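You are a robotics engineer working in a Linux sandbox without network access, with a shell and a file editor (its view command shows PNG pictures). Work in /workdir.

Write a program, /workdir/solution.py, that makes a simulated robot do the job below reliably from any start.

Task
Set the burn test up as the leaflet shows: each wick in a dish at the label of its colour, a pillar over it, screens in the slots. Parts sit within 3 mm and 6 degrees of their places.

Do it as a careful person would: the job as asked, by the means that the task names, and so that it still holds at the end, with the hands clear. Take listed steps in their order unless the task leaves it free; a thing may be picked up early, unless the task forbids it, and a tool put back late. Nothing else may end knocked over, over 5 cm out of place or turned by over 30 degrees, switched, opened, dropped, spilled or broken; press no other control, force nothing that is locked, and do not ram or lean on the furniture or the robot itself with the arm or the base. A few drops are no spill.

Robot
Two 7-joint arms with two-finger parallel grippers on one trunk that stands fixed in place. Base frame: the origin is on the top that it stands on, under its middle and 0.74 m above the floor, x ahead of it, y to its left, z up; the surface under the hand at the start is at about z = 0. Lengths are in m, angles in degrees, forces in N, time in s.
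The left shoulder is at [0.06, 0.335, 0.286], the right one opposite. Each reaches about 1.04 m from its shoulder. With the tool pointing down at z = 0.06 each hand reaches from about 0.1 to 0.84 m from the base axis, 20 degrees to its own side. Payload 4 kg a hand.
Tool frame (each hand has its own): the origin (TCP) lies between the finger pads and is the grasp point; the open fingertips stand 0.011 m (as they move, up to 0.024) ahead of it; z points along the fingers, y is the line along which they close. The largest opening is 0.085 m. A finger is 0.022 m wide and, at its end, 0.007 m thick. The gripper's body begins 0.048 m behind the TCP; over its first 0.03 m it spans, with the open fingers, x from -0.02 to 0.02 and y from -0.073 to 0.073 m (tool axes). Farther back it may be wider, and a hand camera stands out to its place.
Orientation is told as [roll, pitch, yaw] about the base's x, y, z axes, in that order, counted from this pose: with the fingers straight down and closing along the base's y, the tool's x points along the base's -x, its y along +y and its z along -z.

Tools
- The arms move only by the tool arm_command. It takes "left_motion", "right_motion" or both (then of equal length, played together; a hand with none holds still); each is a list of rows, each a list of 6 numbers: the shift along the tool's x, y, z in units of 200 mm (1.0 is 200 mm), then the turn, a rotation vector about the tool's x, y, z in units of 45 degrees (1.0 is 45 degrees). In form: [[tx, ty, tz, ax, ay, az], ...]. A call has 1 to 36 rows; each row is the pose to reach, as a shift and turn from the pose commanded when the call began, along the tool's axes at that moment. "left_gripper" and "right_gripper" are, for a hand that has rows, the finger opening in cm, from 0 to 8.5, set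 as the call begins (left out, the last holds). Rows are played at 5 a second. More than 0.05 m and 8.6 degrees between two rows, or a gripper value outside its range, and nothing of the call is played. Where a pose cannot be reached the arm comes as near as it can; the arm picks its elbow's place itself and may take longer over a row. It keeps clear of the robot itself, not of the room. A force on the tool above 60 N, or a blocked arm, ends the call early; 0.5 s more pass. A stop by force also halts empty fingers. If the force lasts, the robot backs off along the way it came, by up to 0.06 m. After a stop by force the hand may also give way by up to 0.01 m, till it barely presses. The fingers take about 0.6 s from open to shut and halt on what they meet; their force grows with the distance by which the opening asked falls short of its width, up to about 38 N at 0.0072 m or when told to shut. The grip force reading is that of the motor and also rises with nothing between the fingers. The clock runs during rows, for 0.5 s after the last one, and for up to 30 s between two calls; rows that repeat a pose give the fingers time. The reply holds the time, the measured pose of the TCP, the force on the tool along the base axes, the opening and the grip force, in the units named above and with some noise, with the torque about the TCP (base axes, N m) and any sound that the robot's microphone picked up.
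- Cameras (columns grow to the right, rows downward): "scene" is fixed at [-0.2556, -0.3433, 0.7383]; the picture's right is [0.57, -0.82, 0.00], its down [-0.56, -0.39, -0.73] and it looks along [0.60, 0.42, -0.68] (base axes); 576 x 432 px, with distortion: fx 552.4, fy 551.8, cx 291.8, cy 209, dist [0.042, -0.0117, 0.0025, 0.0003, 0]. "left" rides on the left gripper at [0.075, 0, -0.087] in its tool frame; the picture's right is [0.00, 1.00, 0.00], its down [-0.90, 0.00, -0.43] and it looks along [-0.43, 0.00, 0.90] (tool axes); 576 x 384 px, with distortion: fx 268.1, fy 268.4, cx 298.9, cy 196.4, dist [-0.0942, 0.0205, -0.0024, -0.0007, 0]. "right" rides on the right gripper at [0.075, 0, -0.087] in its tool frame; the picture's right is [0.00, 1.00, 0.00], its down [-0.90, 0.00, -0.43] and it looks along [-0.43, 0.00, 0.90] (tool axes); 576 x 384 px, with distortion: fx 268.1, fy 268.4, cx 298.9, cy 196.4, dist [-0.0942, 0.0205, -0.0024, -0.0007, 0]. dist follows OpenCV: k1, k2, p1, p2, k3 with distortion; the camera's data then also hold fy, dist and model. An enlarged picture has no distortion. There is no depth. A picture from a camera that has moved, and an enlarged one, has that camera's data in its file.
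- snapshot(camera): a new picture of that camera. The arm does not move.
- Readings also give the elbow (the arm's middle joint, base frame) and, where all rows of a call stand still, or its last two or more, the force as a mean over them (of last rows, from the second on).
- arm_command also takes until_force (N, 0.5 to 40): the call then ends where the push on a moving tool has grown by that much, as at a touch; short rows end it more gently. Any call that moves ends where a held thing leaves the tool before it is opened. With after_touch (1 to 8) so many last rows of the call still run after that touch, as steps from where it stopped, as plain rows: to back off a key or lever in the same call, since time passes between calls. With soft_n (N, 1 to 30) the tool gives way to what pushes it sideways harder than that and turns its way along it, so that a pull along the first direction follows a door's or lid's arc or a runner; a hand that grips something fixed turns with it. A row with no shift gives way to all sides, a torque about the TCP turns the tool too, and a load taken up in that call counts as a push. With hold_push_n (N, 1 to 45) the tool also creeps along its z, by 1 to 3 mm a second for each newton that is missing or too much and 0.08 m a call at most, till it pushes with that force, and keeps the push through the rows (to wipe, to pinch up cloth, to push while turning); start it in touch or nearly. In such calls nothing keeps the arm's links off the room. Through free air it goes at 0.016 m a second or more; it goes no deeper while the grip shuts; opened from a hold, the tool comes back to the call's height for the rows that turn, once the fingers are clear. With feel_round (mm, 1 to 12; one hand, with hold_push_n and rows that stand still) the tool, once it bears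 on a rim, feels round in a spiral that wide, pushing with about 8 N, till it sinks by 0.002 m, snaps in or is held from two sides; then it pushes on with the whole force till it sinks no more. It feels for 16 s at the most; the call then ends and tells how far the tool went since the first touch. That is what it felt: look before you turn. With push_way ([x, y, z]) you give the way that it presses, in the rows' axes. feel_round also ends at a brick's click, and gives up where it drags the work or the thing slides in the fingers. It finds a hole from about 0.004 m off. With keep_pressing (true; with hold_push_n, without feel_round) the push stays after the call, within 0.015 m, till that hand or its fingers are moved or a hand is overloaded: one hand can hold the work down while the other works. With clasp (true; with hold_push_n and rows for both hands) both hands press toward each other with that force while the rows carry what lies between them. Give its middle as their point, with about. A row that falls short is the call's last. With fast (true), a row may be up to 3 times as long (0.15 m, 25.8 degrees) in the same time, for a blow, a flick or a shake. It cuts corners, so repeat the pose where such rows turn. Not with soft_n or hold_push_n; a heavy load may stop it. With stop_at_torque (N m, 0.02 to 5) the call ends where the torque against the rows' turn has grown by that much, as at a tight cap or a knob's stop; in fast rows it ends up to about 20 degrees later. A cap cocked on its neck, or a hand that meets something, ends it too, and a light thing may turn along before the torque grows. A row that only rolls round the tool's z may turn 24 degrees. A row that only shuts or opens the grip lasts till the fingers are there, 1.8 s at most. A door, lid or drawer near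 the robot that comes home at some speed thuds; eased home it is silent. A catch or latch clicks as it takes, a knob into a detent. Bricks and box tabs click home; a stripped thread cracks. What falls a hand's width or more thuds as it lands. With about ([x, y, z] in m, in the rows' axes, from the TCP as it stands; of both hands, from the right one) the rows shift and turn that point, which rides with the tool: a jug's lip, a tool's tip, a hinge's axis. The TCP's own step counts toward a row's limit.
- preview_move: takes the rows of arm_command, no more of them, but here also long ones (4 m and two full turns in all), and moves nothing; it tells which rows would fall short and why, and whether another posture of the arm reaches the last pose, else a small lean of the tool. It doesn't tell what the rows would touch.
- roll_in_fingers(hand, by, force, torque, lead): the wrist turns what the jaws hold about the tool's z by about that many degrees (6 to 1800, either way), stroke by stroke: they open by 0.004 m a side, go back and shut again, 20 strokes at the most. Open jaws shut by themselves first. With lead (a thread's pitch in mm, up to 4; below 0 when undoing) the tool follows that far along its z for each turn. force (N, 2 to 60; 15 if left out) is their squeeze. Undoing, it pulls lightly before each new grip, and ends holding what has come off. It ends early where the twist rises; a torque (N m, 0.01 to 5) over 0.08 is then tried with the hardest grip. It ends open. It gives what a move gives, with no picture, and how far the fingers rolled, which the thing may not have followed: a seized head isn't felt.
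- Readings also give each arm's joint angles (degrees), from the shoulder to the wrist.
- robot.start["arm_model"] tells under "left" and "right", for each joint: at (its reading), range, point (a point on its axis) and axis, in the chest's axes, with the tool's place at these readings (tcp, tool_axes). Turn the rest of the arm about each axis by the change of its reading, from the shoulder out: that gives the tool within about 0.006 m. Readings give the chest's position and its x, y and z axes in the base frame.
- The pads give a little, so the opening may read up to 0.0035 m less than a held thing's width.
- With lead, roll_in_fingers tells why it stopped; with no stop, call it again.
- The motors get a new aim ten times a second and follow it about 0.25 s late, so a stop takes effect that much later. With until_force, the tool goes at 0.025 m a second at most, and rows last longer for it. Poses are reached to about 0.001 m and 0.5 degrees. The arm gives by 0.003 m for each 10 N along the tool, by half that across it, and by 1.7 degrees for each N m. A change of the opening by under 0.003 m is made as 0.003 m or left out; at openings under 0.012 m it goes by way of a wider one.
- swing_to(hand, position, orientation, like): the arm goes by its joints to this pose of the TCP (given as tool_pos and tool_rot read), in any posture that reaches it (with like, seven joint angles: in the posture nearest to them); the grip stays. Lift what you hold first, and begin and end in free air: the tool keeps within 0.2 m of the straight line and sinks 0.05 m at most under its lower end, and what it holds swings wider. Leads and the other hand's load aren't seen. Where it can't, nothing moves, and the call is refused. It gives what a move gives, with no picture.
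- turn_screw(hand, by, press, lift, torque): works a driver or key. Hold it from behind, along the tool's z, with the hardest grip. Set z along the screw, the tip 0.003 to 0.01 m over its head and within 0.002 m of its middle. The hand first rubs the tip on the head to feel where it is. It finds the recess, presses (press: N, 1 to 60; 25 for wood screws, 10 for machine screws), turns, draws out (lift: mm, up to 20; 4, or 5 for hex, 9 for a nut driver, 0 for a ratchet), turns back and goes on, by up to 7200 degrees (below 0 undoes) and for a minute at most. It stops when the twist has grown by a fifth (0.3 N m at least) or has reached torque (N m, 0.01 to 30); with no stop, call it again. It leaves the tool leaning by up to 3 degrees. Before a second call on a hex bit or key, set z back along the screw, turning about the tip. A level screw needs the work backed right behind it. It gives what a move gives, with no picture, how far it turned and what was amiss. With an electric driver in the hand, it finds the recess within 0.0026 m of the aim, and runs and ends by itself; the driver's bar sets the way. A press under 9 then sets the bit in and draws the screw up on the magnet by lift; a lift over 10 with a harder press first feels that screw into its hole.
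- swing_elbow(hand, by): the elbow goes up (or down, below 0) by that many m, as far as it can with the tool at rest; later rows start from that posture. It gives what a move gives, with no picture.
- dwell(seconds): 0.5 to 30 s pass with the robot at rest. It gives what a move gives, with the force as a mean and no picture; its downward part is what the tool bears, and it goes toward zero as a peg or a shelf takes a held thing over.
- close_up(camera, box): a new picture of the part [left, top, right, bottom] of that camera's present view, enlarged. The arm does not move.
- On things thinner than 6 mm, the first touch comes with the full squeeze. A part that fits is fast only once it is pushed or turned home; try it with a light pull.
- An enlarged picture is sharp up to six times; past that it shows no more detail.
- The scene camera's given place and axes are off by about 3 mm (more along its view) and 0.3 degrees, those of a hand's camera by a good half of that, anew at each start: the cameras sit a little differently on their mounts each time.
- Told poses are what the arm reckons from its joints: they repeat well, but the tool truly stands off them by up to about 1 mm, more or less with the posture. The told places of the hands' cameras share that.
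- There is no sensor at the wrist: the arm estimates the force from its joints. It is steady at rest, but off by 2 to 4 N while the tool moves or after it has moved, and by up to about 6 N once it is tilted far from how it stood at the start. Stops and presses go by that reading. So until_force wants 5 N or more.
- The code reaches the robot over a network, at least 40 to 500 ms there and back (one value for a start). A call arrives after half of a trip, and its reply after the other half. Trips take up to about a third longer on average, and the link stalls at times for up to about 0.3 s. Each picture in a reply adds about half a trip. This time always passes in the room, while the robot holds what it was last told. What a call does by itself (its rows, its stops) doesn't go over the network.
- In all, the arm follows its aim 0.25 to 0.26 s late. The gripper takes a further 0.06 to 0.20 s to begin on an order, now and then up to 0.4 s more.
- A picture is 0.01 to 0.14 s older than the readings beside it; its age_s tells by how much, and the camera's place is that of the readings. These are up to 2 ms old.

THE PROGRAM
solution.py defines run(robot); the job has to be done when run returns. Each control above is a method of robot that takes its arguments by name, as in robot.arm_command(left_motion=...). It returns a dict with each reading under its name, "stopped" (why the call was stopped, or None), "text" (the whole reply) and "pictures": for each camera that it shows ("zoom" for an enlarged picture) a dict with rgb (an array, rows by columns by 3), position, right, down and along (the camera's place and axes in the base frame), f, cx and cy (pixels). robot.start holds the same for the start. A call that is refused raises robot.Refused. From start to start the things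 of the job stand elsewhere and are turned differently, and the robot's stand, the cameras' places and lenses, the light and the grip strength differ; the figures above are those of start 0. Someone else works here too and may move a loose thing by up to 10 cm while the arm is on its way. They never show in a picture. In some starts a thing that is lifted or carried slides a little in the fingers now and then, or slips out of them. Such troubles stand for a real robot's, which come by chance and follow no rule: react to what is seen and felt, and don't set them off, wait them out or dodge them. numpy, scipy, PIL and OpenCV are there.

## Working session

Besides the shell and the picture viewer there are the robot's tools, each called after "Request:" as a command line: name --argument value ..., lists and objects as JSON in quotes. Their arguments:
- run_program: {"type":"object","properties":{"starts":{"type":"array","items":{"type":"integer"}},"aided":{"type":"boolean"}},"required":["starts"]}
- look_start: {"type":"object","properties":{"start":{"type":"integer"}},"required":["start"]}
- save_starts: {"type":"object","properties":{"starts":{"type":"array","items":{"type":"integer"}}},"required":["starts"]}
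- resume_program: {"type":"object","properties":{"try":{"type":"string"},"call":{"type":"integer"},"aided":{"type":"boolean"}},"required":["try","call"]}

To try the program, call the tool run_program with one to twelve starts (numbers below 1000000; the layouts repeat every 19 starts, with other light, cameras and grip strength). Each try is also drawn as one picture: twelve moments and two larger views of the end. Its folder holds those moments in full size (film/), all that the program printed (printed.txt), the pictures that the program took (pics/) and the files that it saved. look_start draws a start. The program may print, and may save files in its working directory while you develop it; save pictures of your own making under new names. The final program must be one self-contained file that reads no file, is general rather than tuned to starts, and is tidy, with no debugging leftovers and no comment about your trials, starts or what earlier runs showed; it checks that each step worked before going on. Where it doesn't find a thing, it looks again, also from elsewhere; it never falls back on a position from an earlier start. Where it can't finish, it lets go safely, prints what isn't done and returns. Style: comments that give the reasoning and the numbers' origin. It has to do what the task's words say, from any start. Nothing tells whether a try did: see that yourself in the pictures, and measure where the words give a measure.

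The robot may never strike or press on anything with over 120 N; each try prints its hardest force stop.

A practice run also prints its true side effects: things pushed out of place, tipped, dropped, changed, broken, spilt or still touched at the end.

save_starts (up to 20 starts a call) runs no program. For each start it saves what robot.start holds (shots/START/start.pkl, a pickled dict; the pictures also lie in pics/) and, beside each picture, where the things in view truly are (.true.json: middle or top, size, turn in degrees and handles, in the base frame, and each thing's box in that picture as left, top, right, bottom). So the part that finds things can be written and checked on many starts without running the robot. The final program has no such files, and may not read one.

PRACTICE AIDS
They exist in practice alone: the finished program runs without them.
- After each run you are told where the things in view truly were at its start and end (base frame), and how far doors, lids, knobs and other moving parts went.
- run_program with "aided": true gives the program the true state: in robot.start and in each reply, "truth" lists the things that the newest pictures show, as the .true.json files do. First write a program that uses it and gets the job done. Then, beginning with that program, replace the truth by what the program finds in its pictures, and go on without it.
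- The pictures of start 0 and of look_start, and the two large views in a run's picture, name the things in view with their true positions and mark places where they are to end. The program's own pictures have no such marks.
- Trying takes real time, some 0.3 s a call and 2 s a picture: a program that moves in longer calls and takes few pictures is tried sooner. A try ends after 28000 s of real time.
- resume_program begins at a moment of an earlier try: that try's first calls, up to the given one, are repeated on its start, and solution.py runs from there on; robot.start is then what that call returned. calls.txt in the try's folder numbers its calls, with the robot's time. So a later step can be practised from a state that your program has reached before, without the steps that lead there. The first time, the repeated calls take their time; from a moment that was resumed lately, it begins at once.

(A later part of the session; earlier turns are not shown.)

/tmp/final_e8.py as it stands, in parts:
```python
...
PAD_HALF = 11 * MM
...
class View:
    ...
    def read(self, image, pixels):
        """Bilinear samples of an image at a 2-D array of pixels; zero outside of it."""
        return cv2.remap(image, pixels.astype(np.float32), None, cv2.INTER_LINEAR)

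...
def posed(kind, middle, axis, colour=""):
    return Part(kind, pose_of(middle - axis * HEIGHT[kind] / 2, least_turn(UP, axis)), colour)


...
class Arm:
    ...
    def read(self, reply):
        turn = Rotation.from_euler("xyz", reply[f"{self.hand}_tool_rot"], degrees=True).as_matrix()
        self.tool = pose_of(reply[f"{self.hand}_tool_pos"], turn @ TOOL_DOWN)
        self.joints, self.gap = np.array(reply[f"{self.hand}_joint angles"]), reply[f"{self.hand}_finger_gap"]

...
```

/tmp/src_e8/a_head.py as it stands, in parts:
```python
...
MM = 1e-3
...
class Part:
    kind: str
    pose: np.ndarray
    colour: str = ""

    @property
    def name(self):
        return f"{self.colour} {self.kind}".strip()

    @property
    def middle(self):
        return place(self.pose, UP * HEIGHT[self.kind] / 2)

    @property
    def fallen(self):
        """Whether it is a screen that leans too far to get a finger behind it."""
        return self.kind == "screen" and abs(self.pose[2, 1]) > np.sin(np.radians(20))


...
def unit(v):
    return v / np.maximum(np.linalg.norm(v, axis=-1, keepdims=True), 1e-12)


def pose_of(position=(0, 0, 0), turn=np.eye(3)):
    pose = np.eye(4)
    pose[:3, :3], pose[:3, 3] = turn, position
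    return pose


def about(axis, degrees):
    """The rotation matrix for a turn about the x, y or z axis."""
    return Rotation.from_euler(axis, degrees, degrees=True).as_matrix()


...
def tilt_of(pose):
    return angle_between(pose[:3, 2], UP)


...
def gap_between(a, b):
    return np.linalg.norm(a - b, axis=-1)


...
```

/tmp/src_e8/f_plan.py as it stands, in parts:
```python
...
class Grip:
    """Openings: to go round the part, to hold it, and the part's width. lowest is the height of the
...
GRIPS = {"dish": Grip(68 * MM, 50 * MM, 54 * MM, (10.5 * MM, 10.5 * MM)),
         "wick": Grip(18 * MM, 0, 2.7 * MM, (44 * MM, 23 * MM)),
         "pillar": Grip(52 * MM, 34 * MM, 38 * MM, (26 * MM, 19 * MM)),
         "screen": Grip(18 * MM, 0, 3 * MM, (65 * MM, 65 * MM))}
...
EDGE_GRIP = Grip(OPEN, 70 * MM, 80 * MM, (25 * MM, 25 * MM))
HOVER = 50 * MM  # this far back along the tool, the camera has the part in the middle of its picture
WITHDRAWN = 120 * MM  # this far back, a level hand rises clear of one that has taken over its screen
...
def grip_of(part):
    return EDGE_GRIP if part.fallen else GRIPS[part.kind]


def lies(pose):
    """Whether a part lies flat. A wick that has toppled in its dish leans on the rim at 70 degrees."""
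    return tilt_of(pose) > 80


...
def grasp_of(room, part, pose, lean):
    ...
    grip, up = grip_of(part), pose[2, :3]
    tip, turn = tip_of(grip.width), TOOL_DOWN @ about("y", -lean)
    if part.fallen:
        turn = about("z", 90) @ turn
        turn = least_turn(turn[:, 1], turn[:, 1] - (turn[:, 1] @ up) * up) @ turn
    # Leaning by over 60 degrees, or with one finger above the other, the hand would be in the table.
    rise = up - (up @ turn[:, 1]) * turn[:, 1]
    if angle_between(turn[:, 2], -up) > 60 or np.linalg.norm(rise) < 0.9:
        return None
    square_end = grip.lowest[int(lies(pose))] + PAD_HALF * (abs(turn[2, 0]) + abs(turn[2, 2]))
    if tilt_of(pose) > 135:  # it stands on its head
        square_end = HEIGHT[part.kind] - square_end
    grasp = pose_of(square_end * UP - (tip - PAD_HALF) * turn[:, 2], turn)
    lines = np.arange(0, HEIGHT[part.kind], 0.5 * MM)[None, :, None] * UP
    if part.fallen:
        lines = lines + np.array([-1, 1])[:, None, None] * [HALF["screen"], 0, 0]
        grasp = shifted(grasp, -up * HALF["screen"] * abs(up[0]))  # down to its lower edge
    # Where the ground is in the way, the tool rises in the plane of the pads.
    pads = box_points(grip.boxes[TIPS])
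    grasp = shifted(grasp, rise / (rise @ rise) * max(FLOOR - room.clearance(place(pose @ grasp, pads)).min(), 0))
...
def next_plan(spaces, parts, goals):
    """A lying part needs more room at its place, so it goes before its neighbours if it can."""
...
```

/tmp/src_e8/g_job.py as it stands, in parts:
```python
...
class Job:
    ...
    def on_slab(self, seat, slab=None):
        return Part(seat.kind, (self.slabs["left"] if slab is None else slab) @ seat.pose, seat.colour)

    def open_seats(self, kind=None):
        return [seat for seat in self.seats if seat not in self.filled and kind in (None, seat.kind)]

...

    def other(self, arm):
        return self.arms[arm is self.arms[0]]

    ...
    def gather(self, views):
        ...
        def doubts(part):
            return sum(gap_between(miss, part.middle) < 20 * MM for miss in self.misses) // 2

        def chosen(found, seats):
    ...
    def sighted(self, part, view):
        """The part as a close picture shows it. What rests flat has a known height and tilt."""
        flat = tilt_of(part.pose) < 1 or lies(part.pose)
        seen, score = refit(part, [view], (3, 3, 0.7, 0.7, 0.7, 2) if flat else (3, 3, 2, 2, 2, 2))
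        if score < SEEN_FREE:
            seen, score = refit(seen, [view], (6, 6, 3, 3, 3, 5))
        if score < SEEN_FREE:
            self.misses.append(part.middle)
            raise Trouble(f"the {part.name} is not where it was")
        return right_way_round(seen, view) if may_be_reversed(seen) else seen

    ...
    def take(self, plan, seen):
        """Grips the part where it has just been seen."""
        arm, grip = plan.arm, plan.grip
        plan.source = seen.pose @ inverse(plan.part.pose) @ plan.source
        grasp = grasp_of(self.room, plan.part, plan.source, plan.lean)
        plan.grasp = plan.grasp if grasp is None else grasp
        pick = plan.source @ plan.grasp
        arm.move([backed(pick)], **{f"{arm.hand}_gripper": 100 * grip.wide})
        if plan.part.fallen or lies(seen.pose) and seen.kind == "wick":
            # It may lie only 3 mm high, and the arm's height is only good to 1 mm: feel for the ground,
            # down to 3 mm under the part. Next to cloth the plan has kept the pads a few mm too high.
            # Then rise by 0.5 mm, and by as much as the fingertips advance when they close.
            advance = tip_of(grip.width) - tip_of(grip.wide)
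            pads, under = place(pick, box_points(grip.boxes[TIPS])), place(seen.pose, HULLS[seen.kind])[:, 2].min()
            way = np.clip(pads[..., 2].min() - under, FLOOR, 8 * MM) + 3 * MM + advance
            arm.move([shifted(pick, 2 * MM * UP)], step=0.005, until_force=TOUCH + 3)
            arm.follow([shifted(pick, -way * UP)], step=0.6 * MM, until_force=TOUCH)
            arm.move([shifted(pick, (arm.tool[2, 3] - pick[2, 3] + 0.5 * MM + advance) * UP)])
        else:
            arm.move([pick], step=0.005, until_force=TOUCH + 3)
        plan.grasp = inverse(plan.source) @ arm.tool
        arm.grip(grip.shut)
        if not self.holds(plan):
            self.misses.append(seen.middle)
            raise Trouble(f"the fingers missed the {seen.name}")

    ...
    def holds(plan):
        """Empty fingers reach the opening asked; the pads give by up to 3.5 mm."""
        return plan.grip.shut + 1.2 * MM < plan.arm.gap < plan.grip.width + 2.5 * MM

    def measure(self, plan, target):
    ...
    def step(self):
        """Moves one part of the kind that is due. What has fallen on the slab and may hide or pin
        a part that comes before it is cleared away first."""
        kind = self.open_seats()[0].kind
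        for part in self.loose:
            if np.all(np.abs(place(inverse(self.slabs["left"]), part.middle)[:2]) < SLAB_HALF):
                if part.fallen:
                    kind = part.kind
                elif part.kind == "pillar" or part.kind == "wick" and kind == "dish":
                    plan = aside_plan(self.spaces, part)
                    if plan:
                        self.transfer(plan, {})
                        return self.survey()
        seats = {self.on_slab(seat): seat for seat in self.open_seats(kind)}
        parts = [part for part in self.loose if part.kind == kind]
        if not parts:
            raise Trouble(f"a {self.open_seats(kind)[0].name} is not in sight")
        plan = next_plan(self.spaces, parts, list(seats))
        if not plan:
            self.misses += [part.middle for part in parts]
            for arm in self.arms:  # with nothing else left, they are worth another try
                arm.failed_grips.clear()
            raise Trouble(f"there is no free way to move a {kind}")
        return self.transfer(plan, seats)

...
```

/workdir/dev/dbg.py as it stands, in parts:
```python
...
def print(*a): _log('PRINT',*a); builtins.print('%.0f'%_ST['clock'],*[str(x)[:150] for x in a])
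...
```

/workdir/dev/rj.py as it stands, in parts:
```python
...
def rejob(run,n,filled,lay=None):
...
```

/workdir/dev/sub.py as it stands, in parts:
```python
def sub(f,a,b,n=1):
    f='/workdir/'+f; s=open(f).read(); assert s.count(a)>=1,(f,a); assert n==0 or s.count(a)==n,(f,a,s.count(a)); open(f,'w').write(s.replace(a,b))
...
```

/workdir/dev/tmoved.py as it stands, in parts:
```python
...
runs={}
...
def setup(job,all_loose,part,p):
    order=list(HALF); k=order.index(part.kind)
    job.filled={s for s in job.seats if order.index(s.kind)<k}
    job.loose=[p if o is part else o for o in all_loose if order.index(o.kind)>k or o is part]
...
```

```bash
cd /workdir; cat > /tmp/e9.py <<'E'
exec(open('/workdir/dev/sub.py').read())
sub('src/a_head.py','''    colour: str = ""

''','''    colour: str = ""
    by_tab: bool = False  # a lying wick that is to be taken by its tab

''')
sub('src/f_plan.py','''HOVER = 50 * MM''','''# Across the edge of a board a wick's stem may lie too low for the pads, but its tab stands clear.
TAB_GRIP = Grip(18 * MM, 0, 1.2 * MM, (0, 0))
HOVER = 50 * MM''')
sub('src/f_plan.py','''    return EDGE_GRIP if part.fallen else GRIPS[part.kind]
''','''    return EDGE_GRIP if part.fallen else TAB_GRIP if part.by_tab else GRIPS[part.kind]
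''')
sub('src/f_plan.py','''        return None
    square_end = grip.lowest''','''        return None
    if part.by_tab:  # the fingers close along the stem, and end midway between its collar and the tab's rim
        return pose_of(-(tip + 5 * MM) * turn[:, 2], turn @ about("z", 90)) if abs(lean) == 90 else None
    square_end = grip.lowest''')
sub('src/g_job.py','''    def other(self, arm):''','''    def missed(self, part):
        """How often a part has been looked or reached for in vain at this one's spot."""
        return sum(gap_between(miss, part.middle) < 20 * MM for miss in self.misses)

    def other(self, arm):''')
sub('src/g_job.py','''            return sum(gap_between(miss, part.middle) < 20 * MM for miss in self.misses) // 2
''','''            return self.missed(part) // 2
''')
sub('src/g_job.py','''        flat = tilt_of(part.pose) < 1 or lies(part.pose)
''','''        flat = tilt_of(part.pose) < 1 or lies(part.pose) and not part.by_tab
''')
sub('src/g_job.py','''        if plan.part.fallen or lies(seen.pose) and seen.kind == "wick":
''','''        if grip is EDGE_GRIP or grip is GRIPS["wick"] and lies(seen.pose):
''')
sub('src/g_job.py','''        """Empty fingers reach the opening asked; the pads give by up to 3.5 mm."""
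        return plan.grip.shut + 1.2 * MM < plan.arm.gap < plan.grip.width + 2.5 * MM
''','''        """Empty fingers reach the opening asked. The pads give by up to 3.5 mm, on thin things by 0.4 mm."""
        grip = plan.grip
        return grip.shut + min(1.2 * MM, grip.width / 3) < plan.arm.gap < grip.width + 2.5 * MM
''')
sub('src/g_job.py','''        plan = next_plan(self.spaces, parts, list(seats))
''','''        for part in parts:  # as long as a lying wick is missed, stem and tab take turns
            part.by_tab = kind == "wick" and lies(part.pose) and self.missed(part) % 2 == 1
        plan = next_plan(self.spaces, parts, list(seats))
''')
E
python3 /tmp/e9.py; awk 'length>120' src/*.py
cat > /tmp/ttab.py <<'E'
import sys
exec(open('/workdir/dev/tmoved.py').read())
job=rejob(runs[4],1,[]); L=list(job.loose)
part=[p for p in L if p.name=='blue wick'][0]
rng=np.random.default_rng(1)
cases=[((0.349,0.493,0.010),unit(np.array([0.55,0.83,-0.25])))]
for x in (0.16,0.25,0.33):
    cases+=[((x,0.470,0.0103),unit(np.array([0.3,-1,0.0]))),((x,0.355,0.0103),unit(np.array([-0.2,1,0.0])))]
for mid,ax in cases:
    p=posed('wick',np.array(mid),ax,'blue'); setup(job,L,part,p)
    job.loose+= [o for o in L if o.kind=='wick' and o is not part and gap_between(o.middle,p.middle)>0.09]
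    for tab in (False,True):
        p.by_tab=tab; t=time.time()
        goals=[job.on_slab(s) for s in job.open_seats(p.kind)]
        pl=next_plan(job.spaces,[p],goals)
        print(mid,tab,'FAIL' if not pl else '%s lean %d cost %.1f %s %s tool z %s y %s'%(pl.arm.hand,pl.lean,pl.cost,pl.goal.middle,'' if pl.goal in goals else 'STATION',(pl.source@pl.grasp)[:3,2].round(2),(pl.source@pl.grasp)[:3,1].round(2)),'%.0fs'%(time.time()-t),flush=True)
E
OMP_NUM_THREADS=1 timeout 550 python3 /tmp/ttab.py; sed -n 170,186p runs/042_start194/calls.txt
```

```text
(0.349, 0.493, 0.01) False FAIL 0s
(0.349, 0.493, 0.01) True left lean 90 cost 1.0 [0.29   0.382  0.0163] STATION tool z [-0.13 -0.2  -0.97] y [ 0.54  0.81 -0.24] 16s
(0.16, 0.47, 0.0103) False FAIL 0s
(0.16, 0.47, 0.0103) True FAIL 0s
(0.16, 0.355, 0.0103) False FAIL 0s
(0.16, 0.355, 0.0103) True FAIL 0s
(0.25, 0.47, 0.0103) False FAIL 0s
(0.25, 0.47, 0.0103) True left lean 90 cost 1.0 [0.266  0.4    0.0163] STATION tool z [-0.25 -0.07 -0.97] y [ 0.29 -0.96 -0.  ] 12s
(0.25, 0.355, 0.0103) False FAIL 0s
(0.25, 0.355, 0.0103) True right lean 90 cost 0.9 [0.29   0.382  0.0163] STATION tool z [-0. -0. -1.] y [-0.2   0.98 -0.  ] 15s
(0.33, 0.47, 0.0103) False left lean -90 cost 1.5 [0.29   0.382  0.0163] STATION tool z [-0.  0. -1.] y [-0.96 -0.29 -0.  ] 13s
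(0.33, 0.47, 0.0103) True left lean 90 cost 0.7 [0.29   0.382  0.0163] STATION tool z [-0.25 -0.07 -0.97] y [ 0.29 -0.96 -0.  ] 15s
(0.33, 0.355, 0.0103) False FAIL 0s
(0.33, 0.355, 0.0103) True right lean 90 cost 0.9 [0.29   0.382  0.0163] STATION tool z [ 0.25  0.05 -0.97] y [-0.2   0.98 -0.  ] 17s
170 371.0 s arm_command
171 371.0 s close_up
172 372.3 s arm_command
173 374.9 s arm_command
174 377.7 s arm_command
175 378.4 s arm_command
176 380.0 s arm_command
177 383.3 s arm_command
178 385.1 s arm_command
179 386.4 s arm_command
180 388.4 s arm_command
181 390.1 s arm_command
182 394.8 s swing_to
183 395.5 s arm_command
184 395.6 s close_up
185 397.4 s arm_command
186 397.5 s close_up
```

```bash
cd /workdir; cat > /tmp/e10.py <<'E'
exec(open('/workdir/dev/sub.py').read())
sub('src/f_plan.py','''    if part.by_tab:  # the fingers close along the stem, and end midway between its collar and the tab's rim
        return pose_of(-(tip + 5 * MM) * turn[:, 2], turn @ about("z", 90)) if abs(lean) == 90 else None
''','''    if part.by_tab:
        # The fingers close along the stem and end 5 mm from it, halfway to the tab's rim. If they
        # slant, they shift toward their upper side, which keeps their lower corner off the ground.
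        slant = PAD_HALF * (up @ turn[:, 1]) * turn[:, 1]
        return pose_of(slant - (tip + 5 * MM) * turn[:, 2], turn @ about("z", 90)) if abs(lean) == 90 else None
''')
E
python3 /tmp/e10.py; sed -n '/^def grasp_of/,/square_end = grip/p' src/f_plan.py
```

```text
def grasp_of(room, part, pose, lean):
    """The tool's pose in the frame of the part, spun to that pose, or None.
    The fingers close along the part's y, or level across a fallen screen. The tool leans by lean
    about that line, and the part's axis runs through the end of the pads."""
    grip, up = grip_of(part), pose[2, :3]
    tip, turn = tip_of(grip.width), TOOL_DOWN @ about("y", -lean)
    if part.fallen:
        turn = about("z", 90) @ turn
        turn = least_turn(turn[:, 1], turn[:, 1] - (turn[:, 1] @ up) * up) @ turn
    # Leaning by over 60 degrees, or with one finger above the other, the hand would be in the table.
    rise = up - (up @ turn[:, 1]) * turn[:, 1]
    if angle_between(turn[:, 2], -up) > 60 or np.linalg.norm(rise) < 0.9:
        return None
    if part.by_tab:
        # The fingers close along the stem and end 5 mm from it, halfway to the tab's rim. If they
        # slant, they shift toward their upper side, which keeps their lower corner off the ground.
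        slant = PAD_HALF * (up @ turn[:, 1]) * turn[:, 1]
        return pose_of(slant - (tip + 5 * MM) * turn[:, 2], turn @ about("z", 90)) if abs(lean) == 90 else None
    square_end = grip.lowest[int(lies(pose))] + PAD_HALF * (abs(turn[2, 0]) + abs(turn[2, 2]))
```

```bash
cd /workdir; cat > /tmp/e11.py <<'E'
exec(open('/workdir/dev/sub.py').read())
sub('src/f_plan.py','''        slant = PAD_HALF * (up @ turn[:, 1]) * turn[:, 1]
        return pose_of(slant - (tip + 5 * MM) * turn[:, 2], turn @ about("z", 90)) if abs(lean) == 90 else None
''','''        aside = PAD_HALF * (up @ turn[:, 0]) * turn[:, 0]
        return pose_of(aside - (tip + 5 * MM) * turn[:, 2], turn) if abs(lean) == 90 else None
''')
sub('src/f_plan.py','''(turn[:, 1] @ up) * up) @ turn
''','''(turn[:, 1] @ up) * up) @ turn
    elif part.by_tab:
        turn = turn @ about("z", 90)
''')
E
python3 /tmp/e11.py; dev/mk.sh; OMP_NUM_THREADS=1 timeout 550 python3 /tmp/ttab.py | grep True
```

```text
(0.349, 0.493, 0.01) True left lean 90 cost 1.0 [0.29   0.382  0.0163] STATION tool z [-0.13 -0.2  -0.97] y [ 0.54  0.81 -0.24] 15s
(0.16, 0.47, 0.0103) True left lean 90 cost 1.3 [0.244  0.41   0.0163] STATION tool z [-0.48 -0.14 -0.87] y [ 0.29 -0.96 -0.  ] 7s
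(0.16, 0.355, 0.0103) True left lean -90 cost 2.0 [0.29  0.382 0.016] STATION tool z [-0.69 -0.14 -0.71] y [ 0.2  -0.98 -0.  ] 14s
(0.25, 0.47, 0.0103) True left lean 90 cost 1.0 [0.266  0.4    0.0163] STATION tool z [-0.25 -0.07 -0.97] y [ 0.29 -0.96 -0.  ] 13s
(0.25, 0.355, 0.0103) True right lean 90 cost 0.9 [0.29   0.382  0.0163] STATION tool z [-0. -0. -1.] y [-0.2   0.98 -0.  ] 17s
(0.33, 0.47, 0.0103) True left lean 90 cost 0.8 [0.29   0.382  0.0163] STATION tool z [-0.25 -0.07 -0.97] y [ 0.29 -0.96 -0.  ] 15s
(0.33, 0.355, 0.0103) True right lean 90 cost 0.9 [0.29   0.382  0.0163] STATION tool z [ 0.25  0.05 -0.97] y [-0.2   0.98 -0.  ] 18s
```

```bash
cd /workdir; ls; ls runs | tail -15; wc -l src/*.py solution.py; cat dev/mk.sh
```

```text
dev
pics
runs
shots
solution.py
src
start0
view
040_start175
041_start23
041_start29
041_start31
041_start46
042_start181
042_start182
042_start183
042_start184
042_start185
042_start186
042_start187
042_start188
042_start189
042_start194
   177 src/a_head.py
   296 src/b_fit.py
   342 src/c_find.py
   136 src/d_room.py
   167 src/e_arm.py
   397 src/f_plan.py
   456 src/g_job.py
  2070 solution.py
  4041 total
#!/bin/bash
cd /workdir; if [ "$1" = final ]; then cat src/*.py > solution.py; else cat src/*.py dev/dbg.py $1 > solution.py; fi; python3 -c "import ast;ast.parse(open('/workdir/solution.py').read())"
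```

```bash
cd /workdir; diff /tmp/src_e8 src -r; tail -30 runs/042_start194/calls.txt; grep -n "" runs/042_start194/calls.txt | sed -n 170,190p
```

```text
diff -r /tmp/src_e8/a_head.py src/a_head.py
61a62
>     by_tab: bool = False  # a lying wick that is to be taken by its tab
diff -r /tmp/src_e8/f_plan.py src/f_plan.py
28a29,30
> # Across the edge of a board a wick's stem may lie too low for the pads, but its tab stands clear.
> TAB_GRIP = Grip(18 * MM, 0, 1.2 * MM, (0, 0))
40c42
<     return EDGE_GRIP if part.fallen else GRIPS[part.kind]
---
>     return EDGE_GRIP if part.fallen else TAB_GRIP if part.by_tab else GRIPS[part.kind]
102a105,106
>     elif part.by_tab:
>         turn = turn @ about("z", 90)
106a111,115
>     if part.by_tab:
>         # The fingers close along the stem and end 5 mm from it, halfway to the tab's rim. If they
>         # slant, they shift toward their upper side, which keeps their lower corner off the ground.
>         aside = PAD_HALF * (up @ turn[:, 0]) * turn[:, 0]
>         return pose_of(aside - (tip + 5 * MM) * turn[:, 2], turn) if abs(lean) == 90 else None
diff -r /tmp/src_e8/g_job.py src/g_job.py
69a70,73
>     def missed(self, part):
>         """How often a part has been looked or reached for in vain at this one's spot."""
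>         return sum(gap_between(miss, part.middle) < 20 * MM for miss in self.misses)
> 
161c165
<             return sum(gap_between(miss, part.middle) < 20 * MM for miss in self.misses) // 2
---
>             return self.missed(part) // 2
208c212
<         flat = tilt_of(part.pose) < 1 or lies(part.pose)
---
>         flat = tilt_of(part.pose) < 1 or lies(part.pose) and not part.by_tab
275c279
<         if plan.part.fallen or lies(seen.pose) and seen.kind == "wick":
---
>         if grip is EDGE_GRIP or grip is GRIPS["wick"] and lies(seen.pose):
295,296c299,301
<         """Empty fingers reach the opening asked; the pads give by up to 3.5 mm."""
<         return plan.grip.shut + 1.2 * MM < plan.arm.gap < plan.grip.width + 2.5 * MM
---
>         """Empty fingers reach the opening asked. The pads give by up to 3.5 mm, on thin things by 0.4 mm."""
>         grip = plan.grip
>         return grip.shut + min(1.2 * MM, grip.width / 3) < plan.arm.gap < grip.width + 2.5 * MM
418a424,425
>         for part in parts:  # as long as a lying wick is missed, stem and tab take turns
>             part.by_tab = kind == "wick" and lies(part.pose) and self.missed(part) % 2 == 1
1016 1962.8 s swing_to
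1017 1962.9 s close_up
1018 1964.2 s swing_to
1019 1964.3 s close_up
1020 1966.0 s swing_to
1021 1966.0 s close_up
1022 1996.5 s swing_to
1023 2005.0 s swing_to
1024 2005.0 s close_up
1025 2005.1 s close_up
1026 2005.2 s close_up
1027 2005.3 s close_up
1028 2005.4 s close_up
1029 2005.5 s close_up
1030 2010.3 s swing_to
1031 2010.4 s close_up
1032 2010.5 s close_up
1033 2010.6 s close_up
1034 2010.7 s close_up
1035 2010.8 s close_up
1036 2010.9 s close_up
1037 2015.7 s swing_to
1038 2015.9 s close_up
1039 2016.0 s close_up
1040 2016.1 s close_up
1041 2016.2 s close_up
1042 2016.3 s close_up
1043 2016.4 s close_up
1044 2018.5 s arm_command
1045 2019.2 s arm_command
170:170 371.0 s arm_command
171:171 371.0 s close_up
172:172 372.3 s arm_command
173:173 374.9 s arm_command
174:174 377.7 s arm_command
175:175 378.4 s arm_command
176:176 380.0 s arm_command
177:177 383.3 s arm_command
178:178 385.1 s arm_command
179:179 386.4 s arm_command
180:180 388.4 s arm_command
181:181 390.1 s arm_command
182:182 394.8 s swing_to
183:183 395.5 s arm_command
184:184 395.6 s close_up
185:185 397.4 s arm_command
186:186 397.5 s close_up
187:187 398.9 s arm_command
188:188 398.9 s close_up
189:189 400.3 s arm_command
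190:190 400.4 s close_up
```

```bash
cd /workdir; cat src/g_job.py
```

```text
# ---------------------------------------------------------------------------------------------
# The job
# ---------------------------------------------------------------------------------------------
# Where the hands take their survey pictures, above all things.
SURVEY_HEIGHT = 0.32
SWEEPS = {"left": [(0.44, 0.48), (0.44, 0.30), (0.33, 0.26), (0.22, 0.30), (0.22, 0.48), (0.33, 0.52)],
          "right": [(0.44, -0.16), (0.44, 0.02), (0.33, 0.08), (0.22, 0.04), (0.22, -0.14), (0.33, -0.18)]}
# From here, with the fingers leaning back, they also see the strip beside the robot's post and columns.
REAR_LEAN = 15
REAR_SWEEPS = {"left": [(0.26, 0.62), (0.18, 0.60), (0.20, 0.52), (0.23, 0.20), (0.19, 0.10)],
               "right": [(0.19, -0.05), (0.19, -0.13), (0.25, -0.20)]}
TOUCH = 7  # N; the force reading is off by up to 4 N while the arm moves
# How far short of its seat a part may be let go. A dish has only 0.6 mm of play, but one that rests
# on the recess's rim, 9 mm up, tips in when it is free. A wick that misses its seat stays 3 mm up,
# a screen that misses its slot 15 mm.
SHORT = {"dish": 10 * MM, "wick": 1.3 * MM, "pillar": 3.5 * MM, "screen": 10 * MM}
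# Where the tries to seat a part aim: picture and arm together are off by up to about 1.5 mm.
AIMS = np.array([(0, 0, 0), (0.5, 0.6, 0), (-0.5, -0.6, 0), (-1, 0.6, 0), (1, -0.6, 0), (0, 1.3, 0), (0, -1.3, 0)]) * MM
# The seats themselves keep a part within the task's 3 mm and 6 degrees: the loosest, a slot, lets a
# screen lean by 3.6 degrees, which moves its middle by 2.4 mm, and the pictures add up to 1.5 mm.
# A part that has missed its seat stands over 3 mm too high or leans by 6 degrees or more.
MOST_ASIDE, MOST_UP, MOST_TILT = 4 * MM, 3 * MM, 5
MOST_TROUBLES, MOST_MOVES = 14, 35


def box_round(part, margin):
    points = HULLS[part.kind]
    return place(part.pose, corners(points.min(axis=0) - margin, points.max(axis=0) + margin))


def sits(part, goal):
    """Whether a part is at its place; a screen may face either way."""
    off = part.middle - goal.middle
    turned = angle_between(part.pose[:3, 0], goal.pose[:3, 0]) if part.kind == "screen" else 0
    return (part.name == goal.name and np.hypot(*off[:2]) < MOST_ASIDE and abs(off[2]) < MOST_UP
            and max(tilt_of(part.pose), min(turned, 180 - turned)) < MOST_TILT)


class Job:
    def __init__(self, robot):
        self.robot, self.arms = robot, [Arm(robot, hand) for hand in HANDS]
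        self.room, self.slabs, self.outline = None, {}, None
        # Seats are parts in the slab's frame, in the order of the leaflet.
        self.seats, self.filled, self.loose = [], set(), []
        self.misses = []  # where a part was looked or reached for in vain
        self.surveys = self.moves = 0

    # What is known
    def on_slab(self, seat, slab=None):
        return Part(seat.kind, (self.slabs["left"] if slab is None else slab) @ seat.pose, seat.colour)

    def open_seats(self, kind=None):
        return [seat for seat in self.seats if seat not in self.filled and kind in (None, seat.kind)]

    def stack_of(self, seat):
        """The seats of dish, wick and pillar at one label."""
        return [other for other in self.seats if other.pose[0, 3] == seat.pose[0, 3]]

    def space(self, arm, without=None, other_at=None):
        """The room for an arm, with the other hand at that pose or else parked."""
        parts = [part for part in self.loose if part is not without] + [self.on_slab(seat) for seat in self.filled]
        other = self.other(arm)
        return Space(self.room, arm, other.spheres(other.park if other_at is None else other_at), parts)

    def spaces(self, without):
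        return [self.space(arm, without) for arm in self.arms]

    def missed(self, part):
        """How often a part has been looked or reached for in vain at this one's spot."""
        return sum(gap_between(miss, part.middle) < 20 * MM for miss in self.misses)

    def other(self, arm):
        return self.arms[arm is self.arms[0]]

    def travel(self, arm, goal):
        """Takes an open hand to a pose."""
        route = self.space(arm, other_at=self.other(arm).tool).route(goal)
        if not route:
            raise Trouble(f"the {arm.hand} arm finds no free way")
        start, end, like = route
        if start[2, 3] > arm.aim[2, 3]:
            arm.move([start])
        arm.swing(end, like)
        if end[2, 3] > goal[2, 3]:
            arm.move([goal])

    def make_way_for(self, arm):
        other = self.other(arm)
        if not other.parked:
            self.travel(other, other.park)

    # Looking
    def sweep(self, arm):
        """Wide pictures of the arm's half of the table; each new survey looks from other sides."""
        heading, views = (0, 40, -40)[self.surveys % 3], []
        poses = [upright_tool((x, y, SURVEY_HEIGHT), heading) for x, y in SWEEPS[arm.hand]]
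        arm.follow([raised(arm.aim, SURVEY_HEIGHT)], **{f"{arm.hand}_gripper": 100 * OPEN})
        arm.swing(poses[0], arm.posture(poses[0]))
        for pose in poses:
            arm.follow([pose])
            views.append(arm.look())
        arm.follow([arm.park])
        return views

    def visit(self, arm, poses):
        """Takes the hand to those poses to which it has a free way. Yields a wide picture from each."""
        for pose in poses:
            if self.space(arm).route(pose):
                self.make_way_for(arm)
                self.travel(arm, pose)
                yield arm.look()

    def circle(self, arm, point):
        """Visits three sides of a point, above all parts."""
        return self.visit(arm, [upright_tool((*point[:2], SWING_HEIGHTS[0]), heading) for heading in (80, 0, -80)])

    def rear_sweep(self, arm):
        leaning = pose_of(turn=about("y", -REAR_LEAN))
        return self.visit(arm, [upright_tool((x, y, SURVEY_HEIGHT)) @ leaning for x, y in REAR_SWEEPS[arm.hand]])

    def survey(self):
        """Finds the slab and the loose parts, and looks whether the others are still in their places."""
        views = [view for arm in sorted(self.arms, key=lambda arm: arm.parked) for view in self.sweep(arm)]
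        self.surveys += 1
        self.locate_slab(views)
        if not self.gather(views):
            views += [view for arm in self.arms for view in self.rear_sweep(arm)]
            self.gather(views)
        for seat in self.open_seats():
            for part in [part for part in self.loose if sits(part, self.on_slab(seat))]:
                self.loose.remove(part)
                self.filled.add(seat)
                if seat.kind == "pillar":  # it hides its dish and all but the tip of its wick
                    self.filled.update(self.stack_of(seat))
        if self.exposed() and not self.inspect(self.exposed()):
            self.gather(views)
        for part in list(self.loose):
            if may_be_reversed(part) and lies(part.pose):
                self.tell_ends(part)

    def locate_slab(self, views):
        """Finds the slab, reads its labels, and calibrates each hand's camera on it."""
        found = find_slab(views)
        if not found:
            raise Trouble("the slab is not in sight")
        slab, labels = found
        if not self.seats:
            self.room, self.outline = Room(views, slab, map(Arm.column, self.arms)), slab_outline(labels)
            self.seats = [Part(kind, pose_of((x, RECESS_Y, SEATED[kind])), colour if kind == "wick" else "")
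                          for kind in ("dish", "wick", "pillar") for x, colour in zip(RECESS_X, labels)]
            self.seats += [Part("screen", pose_of((x, SLOT_Y, SEATED["screen"]), about("z", 90))) for x in SLOT_X]
        ends = np.outer([-1, 1], [SLAB_HALF[0], 0, 0])
        if not self.slabs or gap_between(place(slab, ends), place(self.slabs["left"], ends)).max() > 4 * MM:
            self.slabs = dict.fromkeys(HANDS, slab)
            for arm in self.arms:
                own = [view for view in views if view.hand == arm.hand] + list(self.circle(arm, slab[:3, 3]))
                self.slabs[arm.hand] = calibrate(own, self.outline, slab)

    def gather(self, views):
        """Finds a loose part for each open seat. What was twice sought in vain at its spot comes last.
        Returns whether all were plain to see; if not, more pictures are worth taking."""
        def doubts(part):
            return self.missed(part) // 2

        def chosen(found, seats):
            wanted, parts = [seat.colour for seat in seats], []
            for part in sorted(found, key=doubts):
                known = [other for other in placed + parts if other.kind == part.kind and other.colour == part.colour]
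                if part.colour in wanted and all(gap_between(other.middle, part.middle) > 15 * MM for other in known):
                    wanted.remove(part.colour)
                    parts.append(part)
            return parts

        self.loose, placed, plain = [], [self.on_slab(seat) for seat in self.filled], True
        for kind in HALF:
            seats = self.open_seats(kind)
            found = find_parts(kind, views, self.room) if seats else []
            parts = chosen(found, seats)
            if len(parts) < len(seats) or any(map(doubts, parts)):
                parts, plain = chosen(found + find_strays(kind, views, self.room), seats), False
            self.loose += parts
        self.room.furnish(self.slabs["left"], self.loose)
        self.loose = [self.room.rested(part) for part in self.loose]
        return plain

    def tell_ends(self, part):
        """Looks at one end of a lying pillar or dish from about 45 degrees, to see which end it is."""
        heading = np.degrees(np.arctan2(part.pose[1, 2], part.pose[0, 2]))
        poses = [upright_tool(part.middle + about("z", way) @ [0.14, 0, 0.12], way)
                 for way in heading + np.array([0, 30, -30, 180, 150, 210])]
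        for space, pose in sorted(itertools.product(map(self.space, self.arms), poses),
                                  key=lambda option: option[0].cost(option[1], hand_boxes(OPEN, OPEN))):
            if space.route(pose):
                self.make_way_for(space.arm)
                self.travel(space.arm, pose)
                part.pose = self.sighted(part, space.arm.look(box_round(part, 8 * MM))).pose
                return

    def slab_in(self, views, *held):
        """The slab as one hand sees it just now. Only its part in the pictures is exact."""
        known = self.slabs[views[0].hand]
        hidden_by = [place(part.pose, HULLS[part.kind]) for part in (*held, *map(self.on_slab, self.filled))]
        slab, edges = fit(self.outline, known, views, (1.5, 1.5, 0.3, 0, 0, 0.3), known[:3, 3], hidden_by=hidden_by)
        if score_of(edges) < 0.3:
            raise Trouble("the slab is not where it was")
        return slab

    def sighted(self, part, view):
        """The part as a close picture shows it. What rests flat has a known height and tilt."""
        flat = tilt_of(part.pose) < 1 or lies(part.pose) and not part.by_tab
        seen, score = refit(part, [view], (3, 3, 0.7, 0.7, 0.7, 2) if flat else (3, 3, 2, 2, 2, 2))
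        if score < SEEN_FREE:
            seen, score = refit(seen, [view], (6, 6, 3, 3, 3, 5))
        if score < SEEN_FREE:
            self.misses.append(part.middle)
            raise Trouble(f"the {part.name} is not where it was")
        return right_way_round(seen, view) if may_be_reversed(seen) else seen

    def exposed(self):
        """The filled seats but for those whose dish or wick a pillar hides, and holds."""
        pillars = [part for part in self.loose + [self.on_slab(seat) for seat in self.filled] if part.kind == "pillar"]
        return [seat for seat in self.seats if seat in self.filled and not (seat.kind in ("dish", "wick") and any(
            gap_between(self.on_slab(seat).middle[:2], pillar.middle[:2]) < 10 * MM for pillar in pillars))]

    def close_look(self, arm, seat):
        """A picture of a seat's part, without what the parts on the camera's side of it hide."""
        view = arm.look(box_round(self.on_slab(seat), 8 * MM))
        eye = place(inverse(self.slabs["left"]), view.camera[:3, 3])
        for other in self.filled:
            if (other.pose[0, 3] - seat.pose[0, 3]) * (eye[0] - other.pose[0, 3]) > 0:
                view.cover(view.clear, box_round(self.on_slab(other), 4 * MM))
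        return view

    def inspect(self, seats, first=None):
        """Looks at filled seats from several sides, as one picture hardly shows a lean toward the
        camera. A part that is askew becomes loose again. Returns whether none is missing."""
        middle = np.mean([self.on_slab(seat).middle for seat in seats], axis=0)
        # An arm reaches best at about 0.4 m from its shoulder.
        arms = sorted(self.arms, key=lambda arm: abs(gap_between(arm.model_points[0], middle) - 0.4))
        for arm in [first, self.other(first)] if first else arms:
            shots = [[wide] + [self.close_look(arm, seat) for seat in seats] for wide in self.circle(arm, middle)]
            if len(shots) >= 2:
                break
        else:
            raise Trouble("there is no free way to look at the slab")
        wides, *closes = zip(*shots)
        slab, all_there = self.slab_in(wides), True
        for seat, views in zip(seats, closes):
            goal = self.on_slab(seat, slab)
            pose, edges = fit(outline_of(goal), goal.pose, views, (2, 2, 2, 5, 5, 1), goal.pose[:3, 3])
            if seat.kind == "screen" and tilt_of(pose) > MOST_TILT:  # it may lean further than one search goes
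                pose, edges = fit(outline_of(goal), pose, views, (2, 2, 2, 5, 5, 1), pose[:3, 3])
            seen, there = Part(goal.kind, pose, goal.colour), bool(score_of(edges) > SEEN_PARTLY)
            if there and seat.kind == "pillar":
                seen = right_way_round(seen, views[0])
            if not (there and sits(seen, goal)):
                print(f"A {seat.name} is {'askew' if there else 'not at its place'}.")
                self.filled.remove(seat)
                self.loose += [seen] * there
                all_there &= there
            elif seat.kind == "pillar" and lacks_wick(seen, views):
                print("A pillar has no wick in it.")
                self.filled -= {other for other in self.stack_of(seat) if other.kind != "dish"}
                self.loose.append(seen)
                all_there = False
        return all_there

    # Handling
    def take(self, plan, seen):
        """Grips the part where it has just been seen."""
        arm, grip = plan.arm, plan.grip
        plan.source = seen.pose @ inverse(plan.part.pose) @ plan.source
        grasp = grasp_of(self.room, plan.part, plan.source, plan.lean)
        plan.grasp = plan.grasp if grasp is None else grasp
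        pick = plan.source @ plan.grasp
        arm.move([backed(pick)], **{f"{arm.hand}_gripper": 100 * grip.wide})
        if grip is EDGE_GRIP or grip is GRIPS["wick"] and lies(seen.pose):
            # It may lie only 3 mm high, and the arm's height is only good to 1 mm: feel for the ground,
            # down to 3 mm under the part. Next to cloth the plan has kept the pads a few mm too high.
            # Then rise by 0.5 mm, and by as much as the fingertips advance when they close.
            advance = tip_of(grip.width) - tip_of(grip.wide)
            pads, under = place(pick, box_points(grip.boxes[TIPS])), place(seen.pose, HULLS[seen.kind])[:, 2].min()
            way = np.clip(pads[..., 2].min() - under, FLOOR, 8 * MM) + 3 * MM + advance
            arm.move([shifted(pick, 2 * MM * UP)], step=0.005, until_force=TOUCH + 3)
            arm.follow([shifted(pick, -way * UP)], step=0.6 * MM, until_force=TOUCH)
            arm.move([shifted(pick, (arm.tool[2, 3] - pick[2, 3] + 0.5 * MM + advance) * UP)])
        else:
            arm.move([pick], step=0.005, until_force=TOUCH + 3)
        plan.grasp = inverse(plan.source) @ arm.tool
        arm.grip(grip.shut)
        if not self.holds(plan):
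            self.misses.append(seen.middle)
            raise Trouble(f"the fingers missed the {seen.name}")

    @staticmethod
    def holds(plan):
        """Empty fingers reach the opening asked. The pads give by up to 3.5 mm, on thin things by 0.4 mm."""
        grip = plan.grip
        return grip.shut + min(1.2 * MM, grip.width / 3) < plan.arm.gap < grip.width + 2.5 * MM

    def measure(self, plan, target):
        """Updates the grasp from a picture of the held part over its seat, and returns the target
        as that picture shows it."""
        arm = plan.arm
        held = Part(plan.part.kind, arm.tool @ inverse(plan.grasp), plan.part.colour)
        round_seat = target[:3, 3] + corners((-0.05, -0.05, 0.01), (0.05, 0.05, 0.01))
        view = arm.look(np.vstack([box_round(held, 5 * MM), round_seat]))
        held.pose = view.tool @ inverse(plan.grasp)
        held, score = in_fingers(held, view)
        if not self.holds(plan) or score < SEEN_PARTLY:
            raise Trouble(f"the {held.name} is not in the fingers as it was")
        plan.grasp = inverse(held.pose) @ view.tool
        return self.slab_in([view], held) @ inverse(self.slabs["left"]) @ plan.target

    def lower(self, plan, target):
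        """Lets the part down by touch, to 2 mm past the target. Returns how high it stays over that."""
        arm = plan.arm
        way = (arm.tool @ inverse(plan.grasp))[2, 3] - target[2, 3] + 2 * MM
        arm.follow([shifted(arm.aim, -way * UP)], step=max(way / 35, 1.5 * MM), until_force=TOUCH)
        return (arm.tool @ inverse(plan.grasp))[2, 3] - target[2, 3]

    def hook_in(self, plan, target):
        """The slot has no chamfer and less play than the arm strays by. So one corner goes in first,
        6 mm deep. It is slid 1.5 mm further than the slot's end lets it (about 4 N), and the screen is
        stood up about it, guided by the walls. Returns whether all that went freely."""
        if self.lower(plan, corner_first(target, 4 * MM)) > 0.5 * MM:
            return False
        way = [corner_first(target, 6 * MM, -2 * MM, lean) for lean in (12, 9, 6, 3, 0)]
        return not plan.arm.follow(way @ plan.grasp, step=2 * MM, until_force=2 * TOUCH)

    def seat(self, plan):
        """Brings the held part from over its seat into it. Each new try aims a little to one side."""
        arm, kind, target = plan.arm, plan.part.kind, plan.target
        for aim in AIMS:
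            for _ in range(2):
                target = self.measure(plan, target) @ pose_of(aim)
                arm.move([poised(kind, target) @ plan.grasp], until_force=2 * TOUCH)
            if (kind != "screen" or self.hook_in(plan, target)) and self.lower(plan, target) < SHORT[kind]:
                return
            arm.move([raised(arm.aim, (poised(kind, target) @ plan.grasp)[2, 3] + 5 * MM)])
        raise Trouble(f"the {plan.part.name} does not go in")

    def put_back(self, plan):
        """Takes a held part back along its way and sets it down where it came from, or below that."""
        arm = plan.arm
        self.make_way_for(arm)
        nearest = np.argmin([gap_between(pose[:2, 3], arm.tool[:2, 3]) for pose in plan.carry])
        arm.follow([*plan.carry[nearest::-1], shifted(plan.source, 20 * MM * UP) @ plan.grasp], until_force=TOUCH + 8)
        over_ground = self.room.clearance(place(plan.source, HULLS[plan.part.kind])).min()
        self.lower(plan, shifted(plan.source, -max(over_ground, 0) * UP))

    def release(self, plan, back=HOVER):
        """Opens at rest, draws back along the fingers, and opens wide to clear the camera's view."""
        plan.arm.grip(plan.grip.wide)
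        plan.arm.follow([backed(plan.arm.aim, back)], step=0.015)
        plan.arm.grip(OPEN)

    def transfer(self, plan, seats, giver=None):
        """Takes a part from where it lies, or from the hand that follows the plan giver, to its goal:
        one of the seats, a station or the other hand. Then looks how it ended up."""
        arm, seat = plan.arm, seats.get(plan.goal)
        if not giver:
            self.make_way_for(arm)
        self.travel(arm, backed(plan.source @ plan.grasp))
        seen = self.sighted(plan.part, arm.look(box_round(plan.part, 8 * MM)))
        if angle_between(seen.pose[:3, 2], plan.part.pose[:3, 2]) > 15:
            if giver:
                raise Trouble("the screen has turned in the fingers")
            plan.part.pose = seen.pose  # the next step plans anew
            return
        try:
            self.take(plan, seen)
            if giver:
                self.release(giver, WITHDRAWN)
                self.make_way_for(arm)
            # The arm follows late and would cut the corner, so it waits two rows at the top of the lift.
            arm.move(plan.carry[:1] * 2 + plan.carry, step=0.025, turn=6)
            if plan.onward:
                arm.move([plan.target @ plan.grasp])
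                self.loose[self.loose.index(plan.part)] = plan.goal
                self.transfer(plan.onward, seats, plan)
                return
            if seat:
                self.seat(plan)
            else:
                arm.move([shifted(plan.target, 12 * MM * UP) @ plan.grasp])
                self.lower(plan, plan.target)
        except (Trouble, self.robot.Refused):
            arm.failed_grips.append((plan.lean, seen.middle))
            if self.holds(plan):
                self.put_back(plan)
            if arm.gap < OPEN - 2 * MM:
                self.release(plan)
            raise
        self.release(plan)
        self.loose.remove(plan.part)
        if seat:
            self.filled.add(seat)
            if not self.inspect([seat], arm):
                raise Trouble("a part is missing")
        else:
            put = Part(plan.goal.kind, plan.target, plan.goal.colour)
            self.loose.append(self.room.rested(self.sighted(put, arm.look(box_round(put, 15 * MM)))))

    def step(self):
        """Moves one part of the kind that is due. What has fallen on the slab and may hide or pin
        a part that comes before it is cleared away first."""
        kind = self.open_seats()[0].kind
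        for part in self.loose:
            if np.all(np.abs(place(inverse(self.slabs["left"]), part.middle)[:2]) < SLAB_HALF):
                if part.fallen:
                    kind = part.kind
                elif part.kind == "pillar" or part.kind == "wick" and kind == "dish":
                    plan = aside_plan(self.spaces, part)
                    if plan:
                        self.transfer(plan, {})
                        return self.survey()
        seats = {self.on_slab(seat): seat for seat in self.open_seats(kind)}
        parts = [part for part in self.loose if part.kind == kind]
        if not parts:
            raise Trouble(f"a {self.open_seats(kind)[0].name} is not in sight")
        for part in parts:  # as long as a lying wick is missed, stem and tab take turns
            part.by_tab = kind == "wick" and lies(part.pose) and self.missed(part) % 2 == 1
        plan = next_plan(self.spaces, parts, list(seats))
        if not plan:
            self.misses += [part.middle for part in parts]
            for arm in self.arms:  # with nothing else left, they are worth another try
                arm.failed_grips.clear()
            raise Trouble(f"there is no free way to move a {kind}")
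        return self.transfer(plan, seats)

    def work(self):
        self.survey()
        while self.open_seats() and self.moves < MOST_MOVES:
            self.moves += 1
            self.step()
            if not self.open_seats():
                self.inspect(self.exposed())


def run(robot):
    job = Job(robot)
    for _ in range(MOST_TROUBLES):
        try:
            job.work()
            break
        except (Trouble, robot.Refused) as trouble:
            print(f"Trouble: {trouble}")
    for arm in job.arms:
        arm.follow([raised(arm.aim, SURVEY_HEIGHT)])
    if job.seats and not job.open_seats():
        print("The burn test is set up.")
    else:
        print("Not done:", ", ".join(seat.name for seat in job.open_seats()) or "all of it")
```

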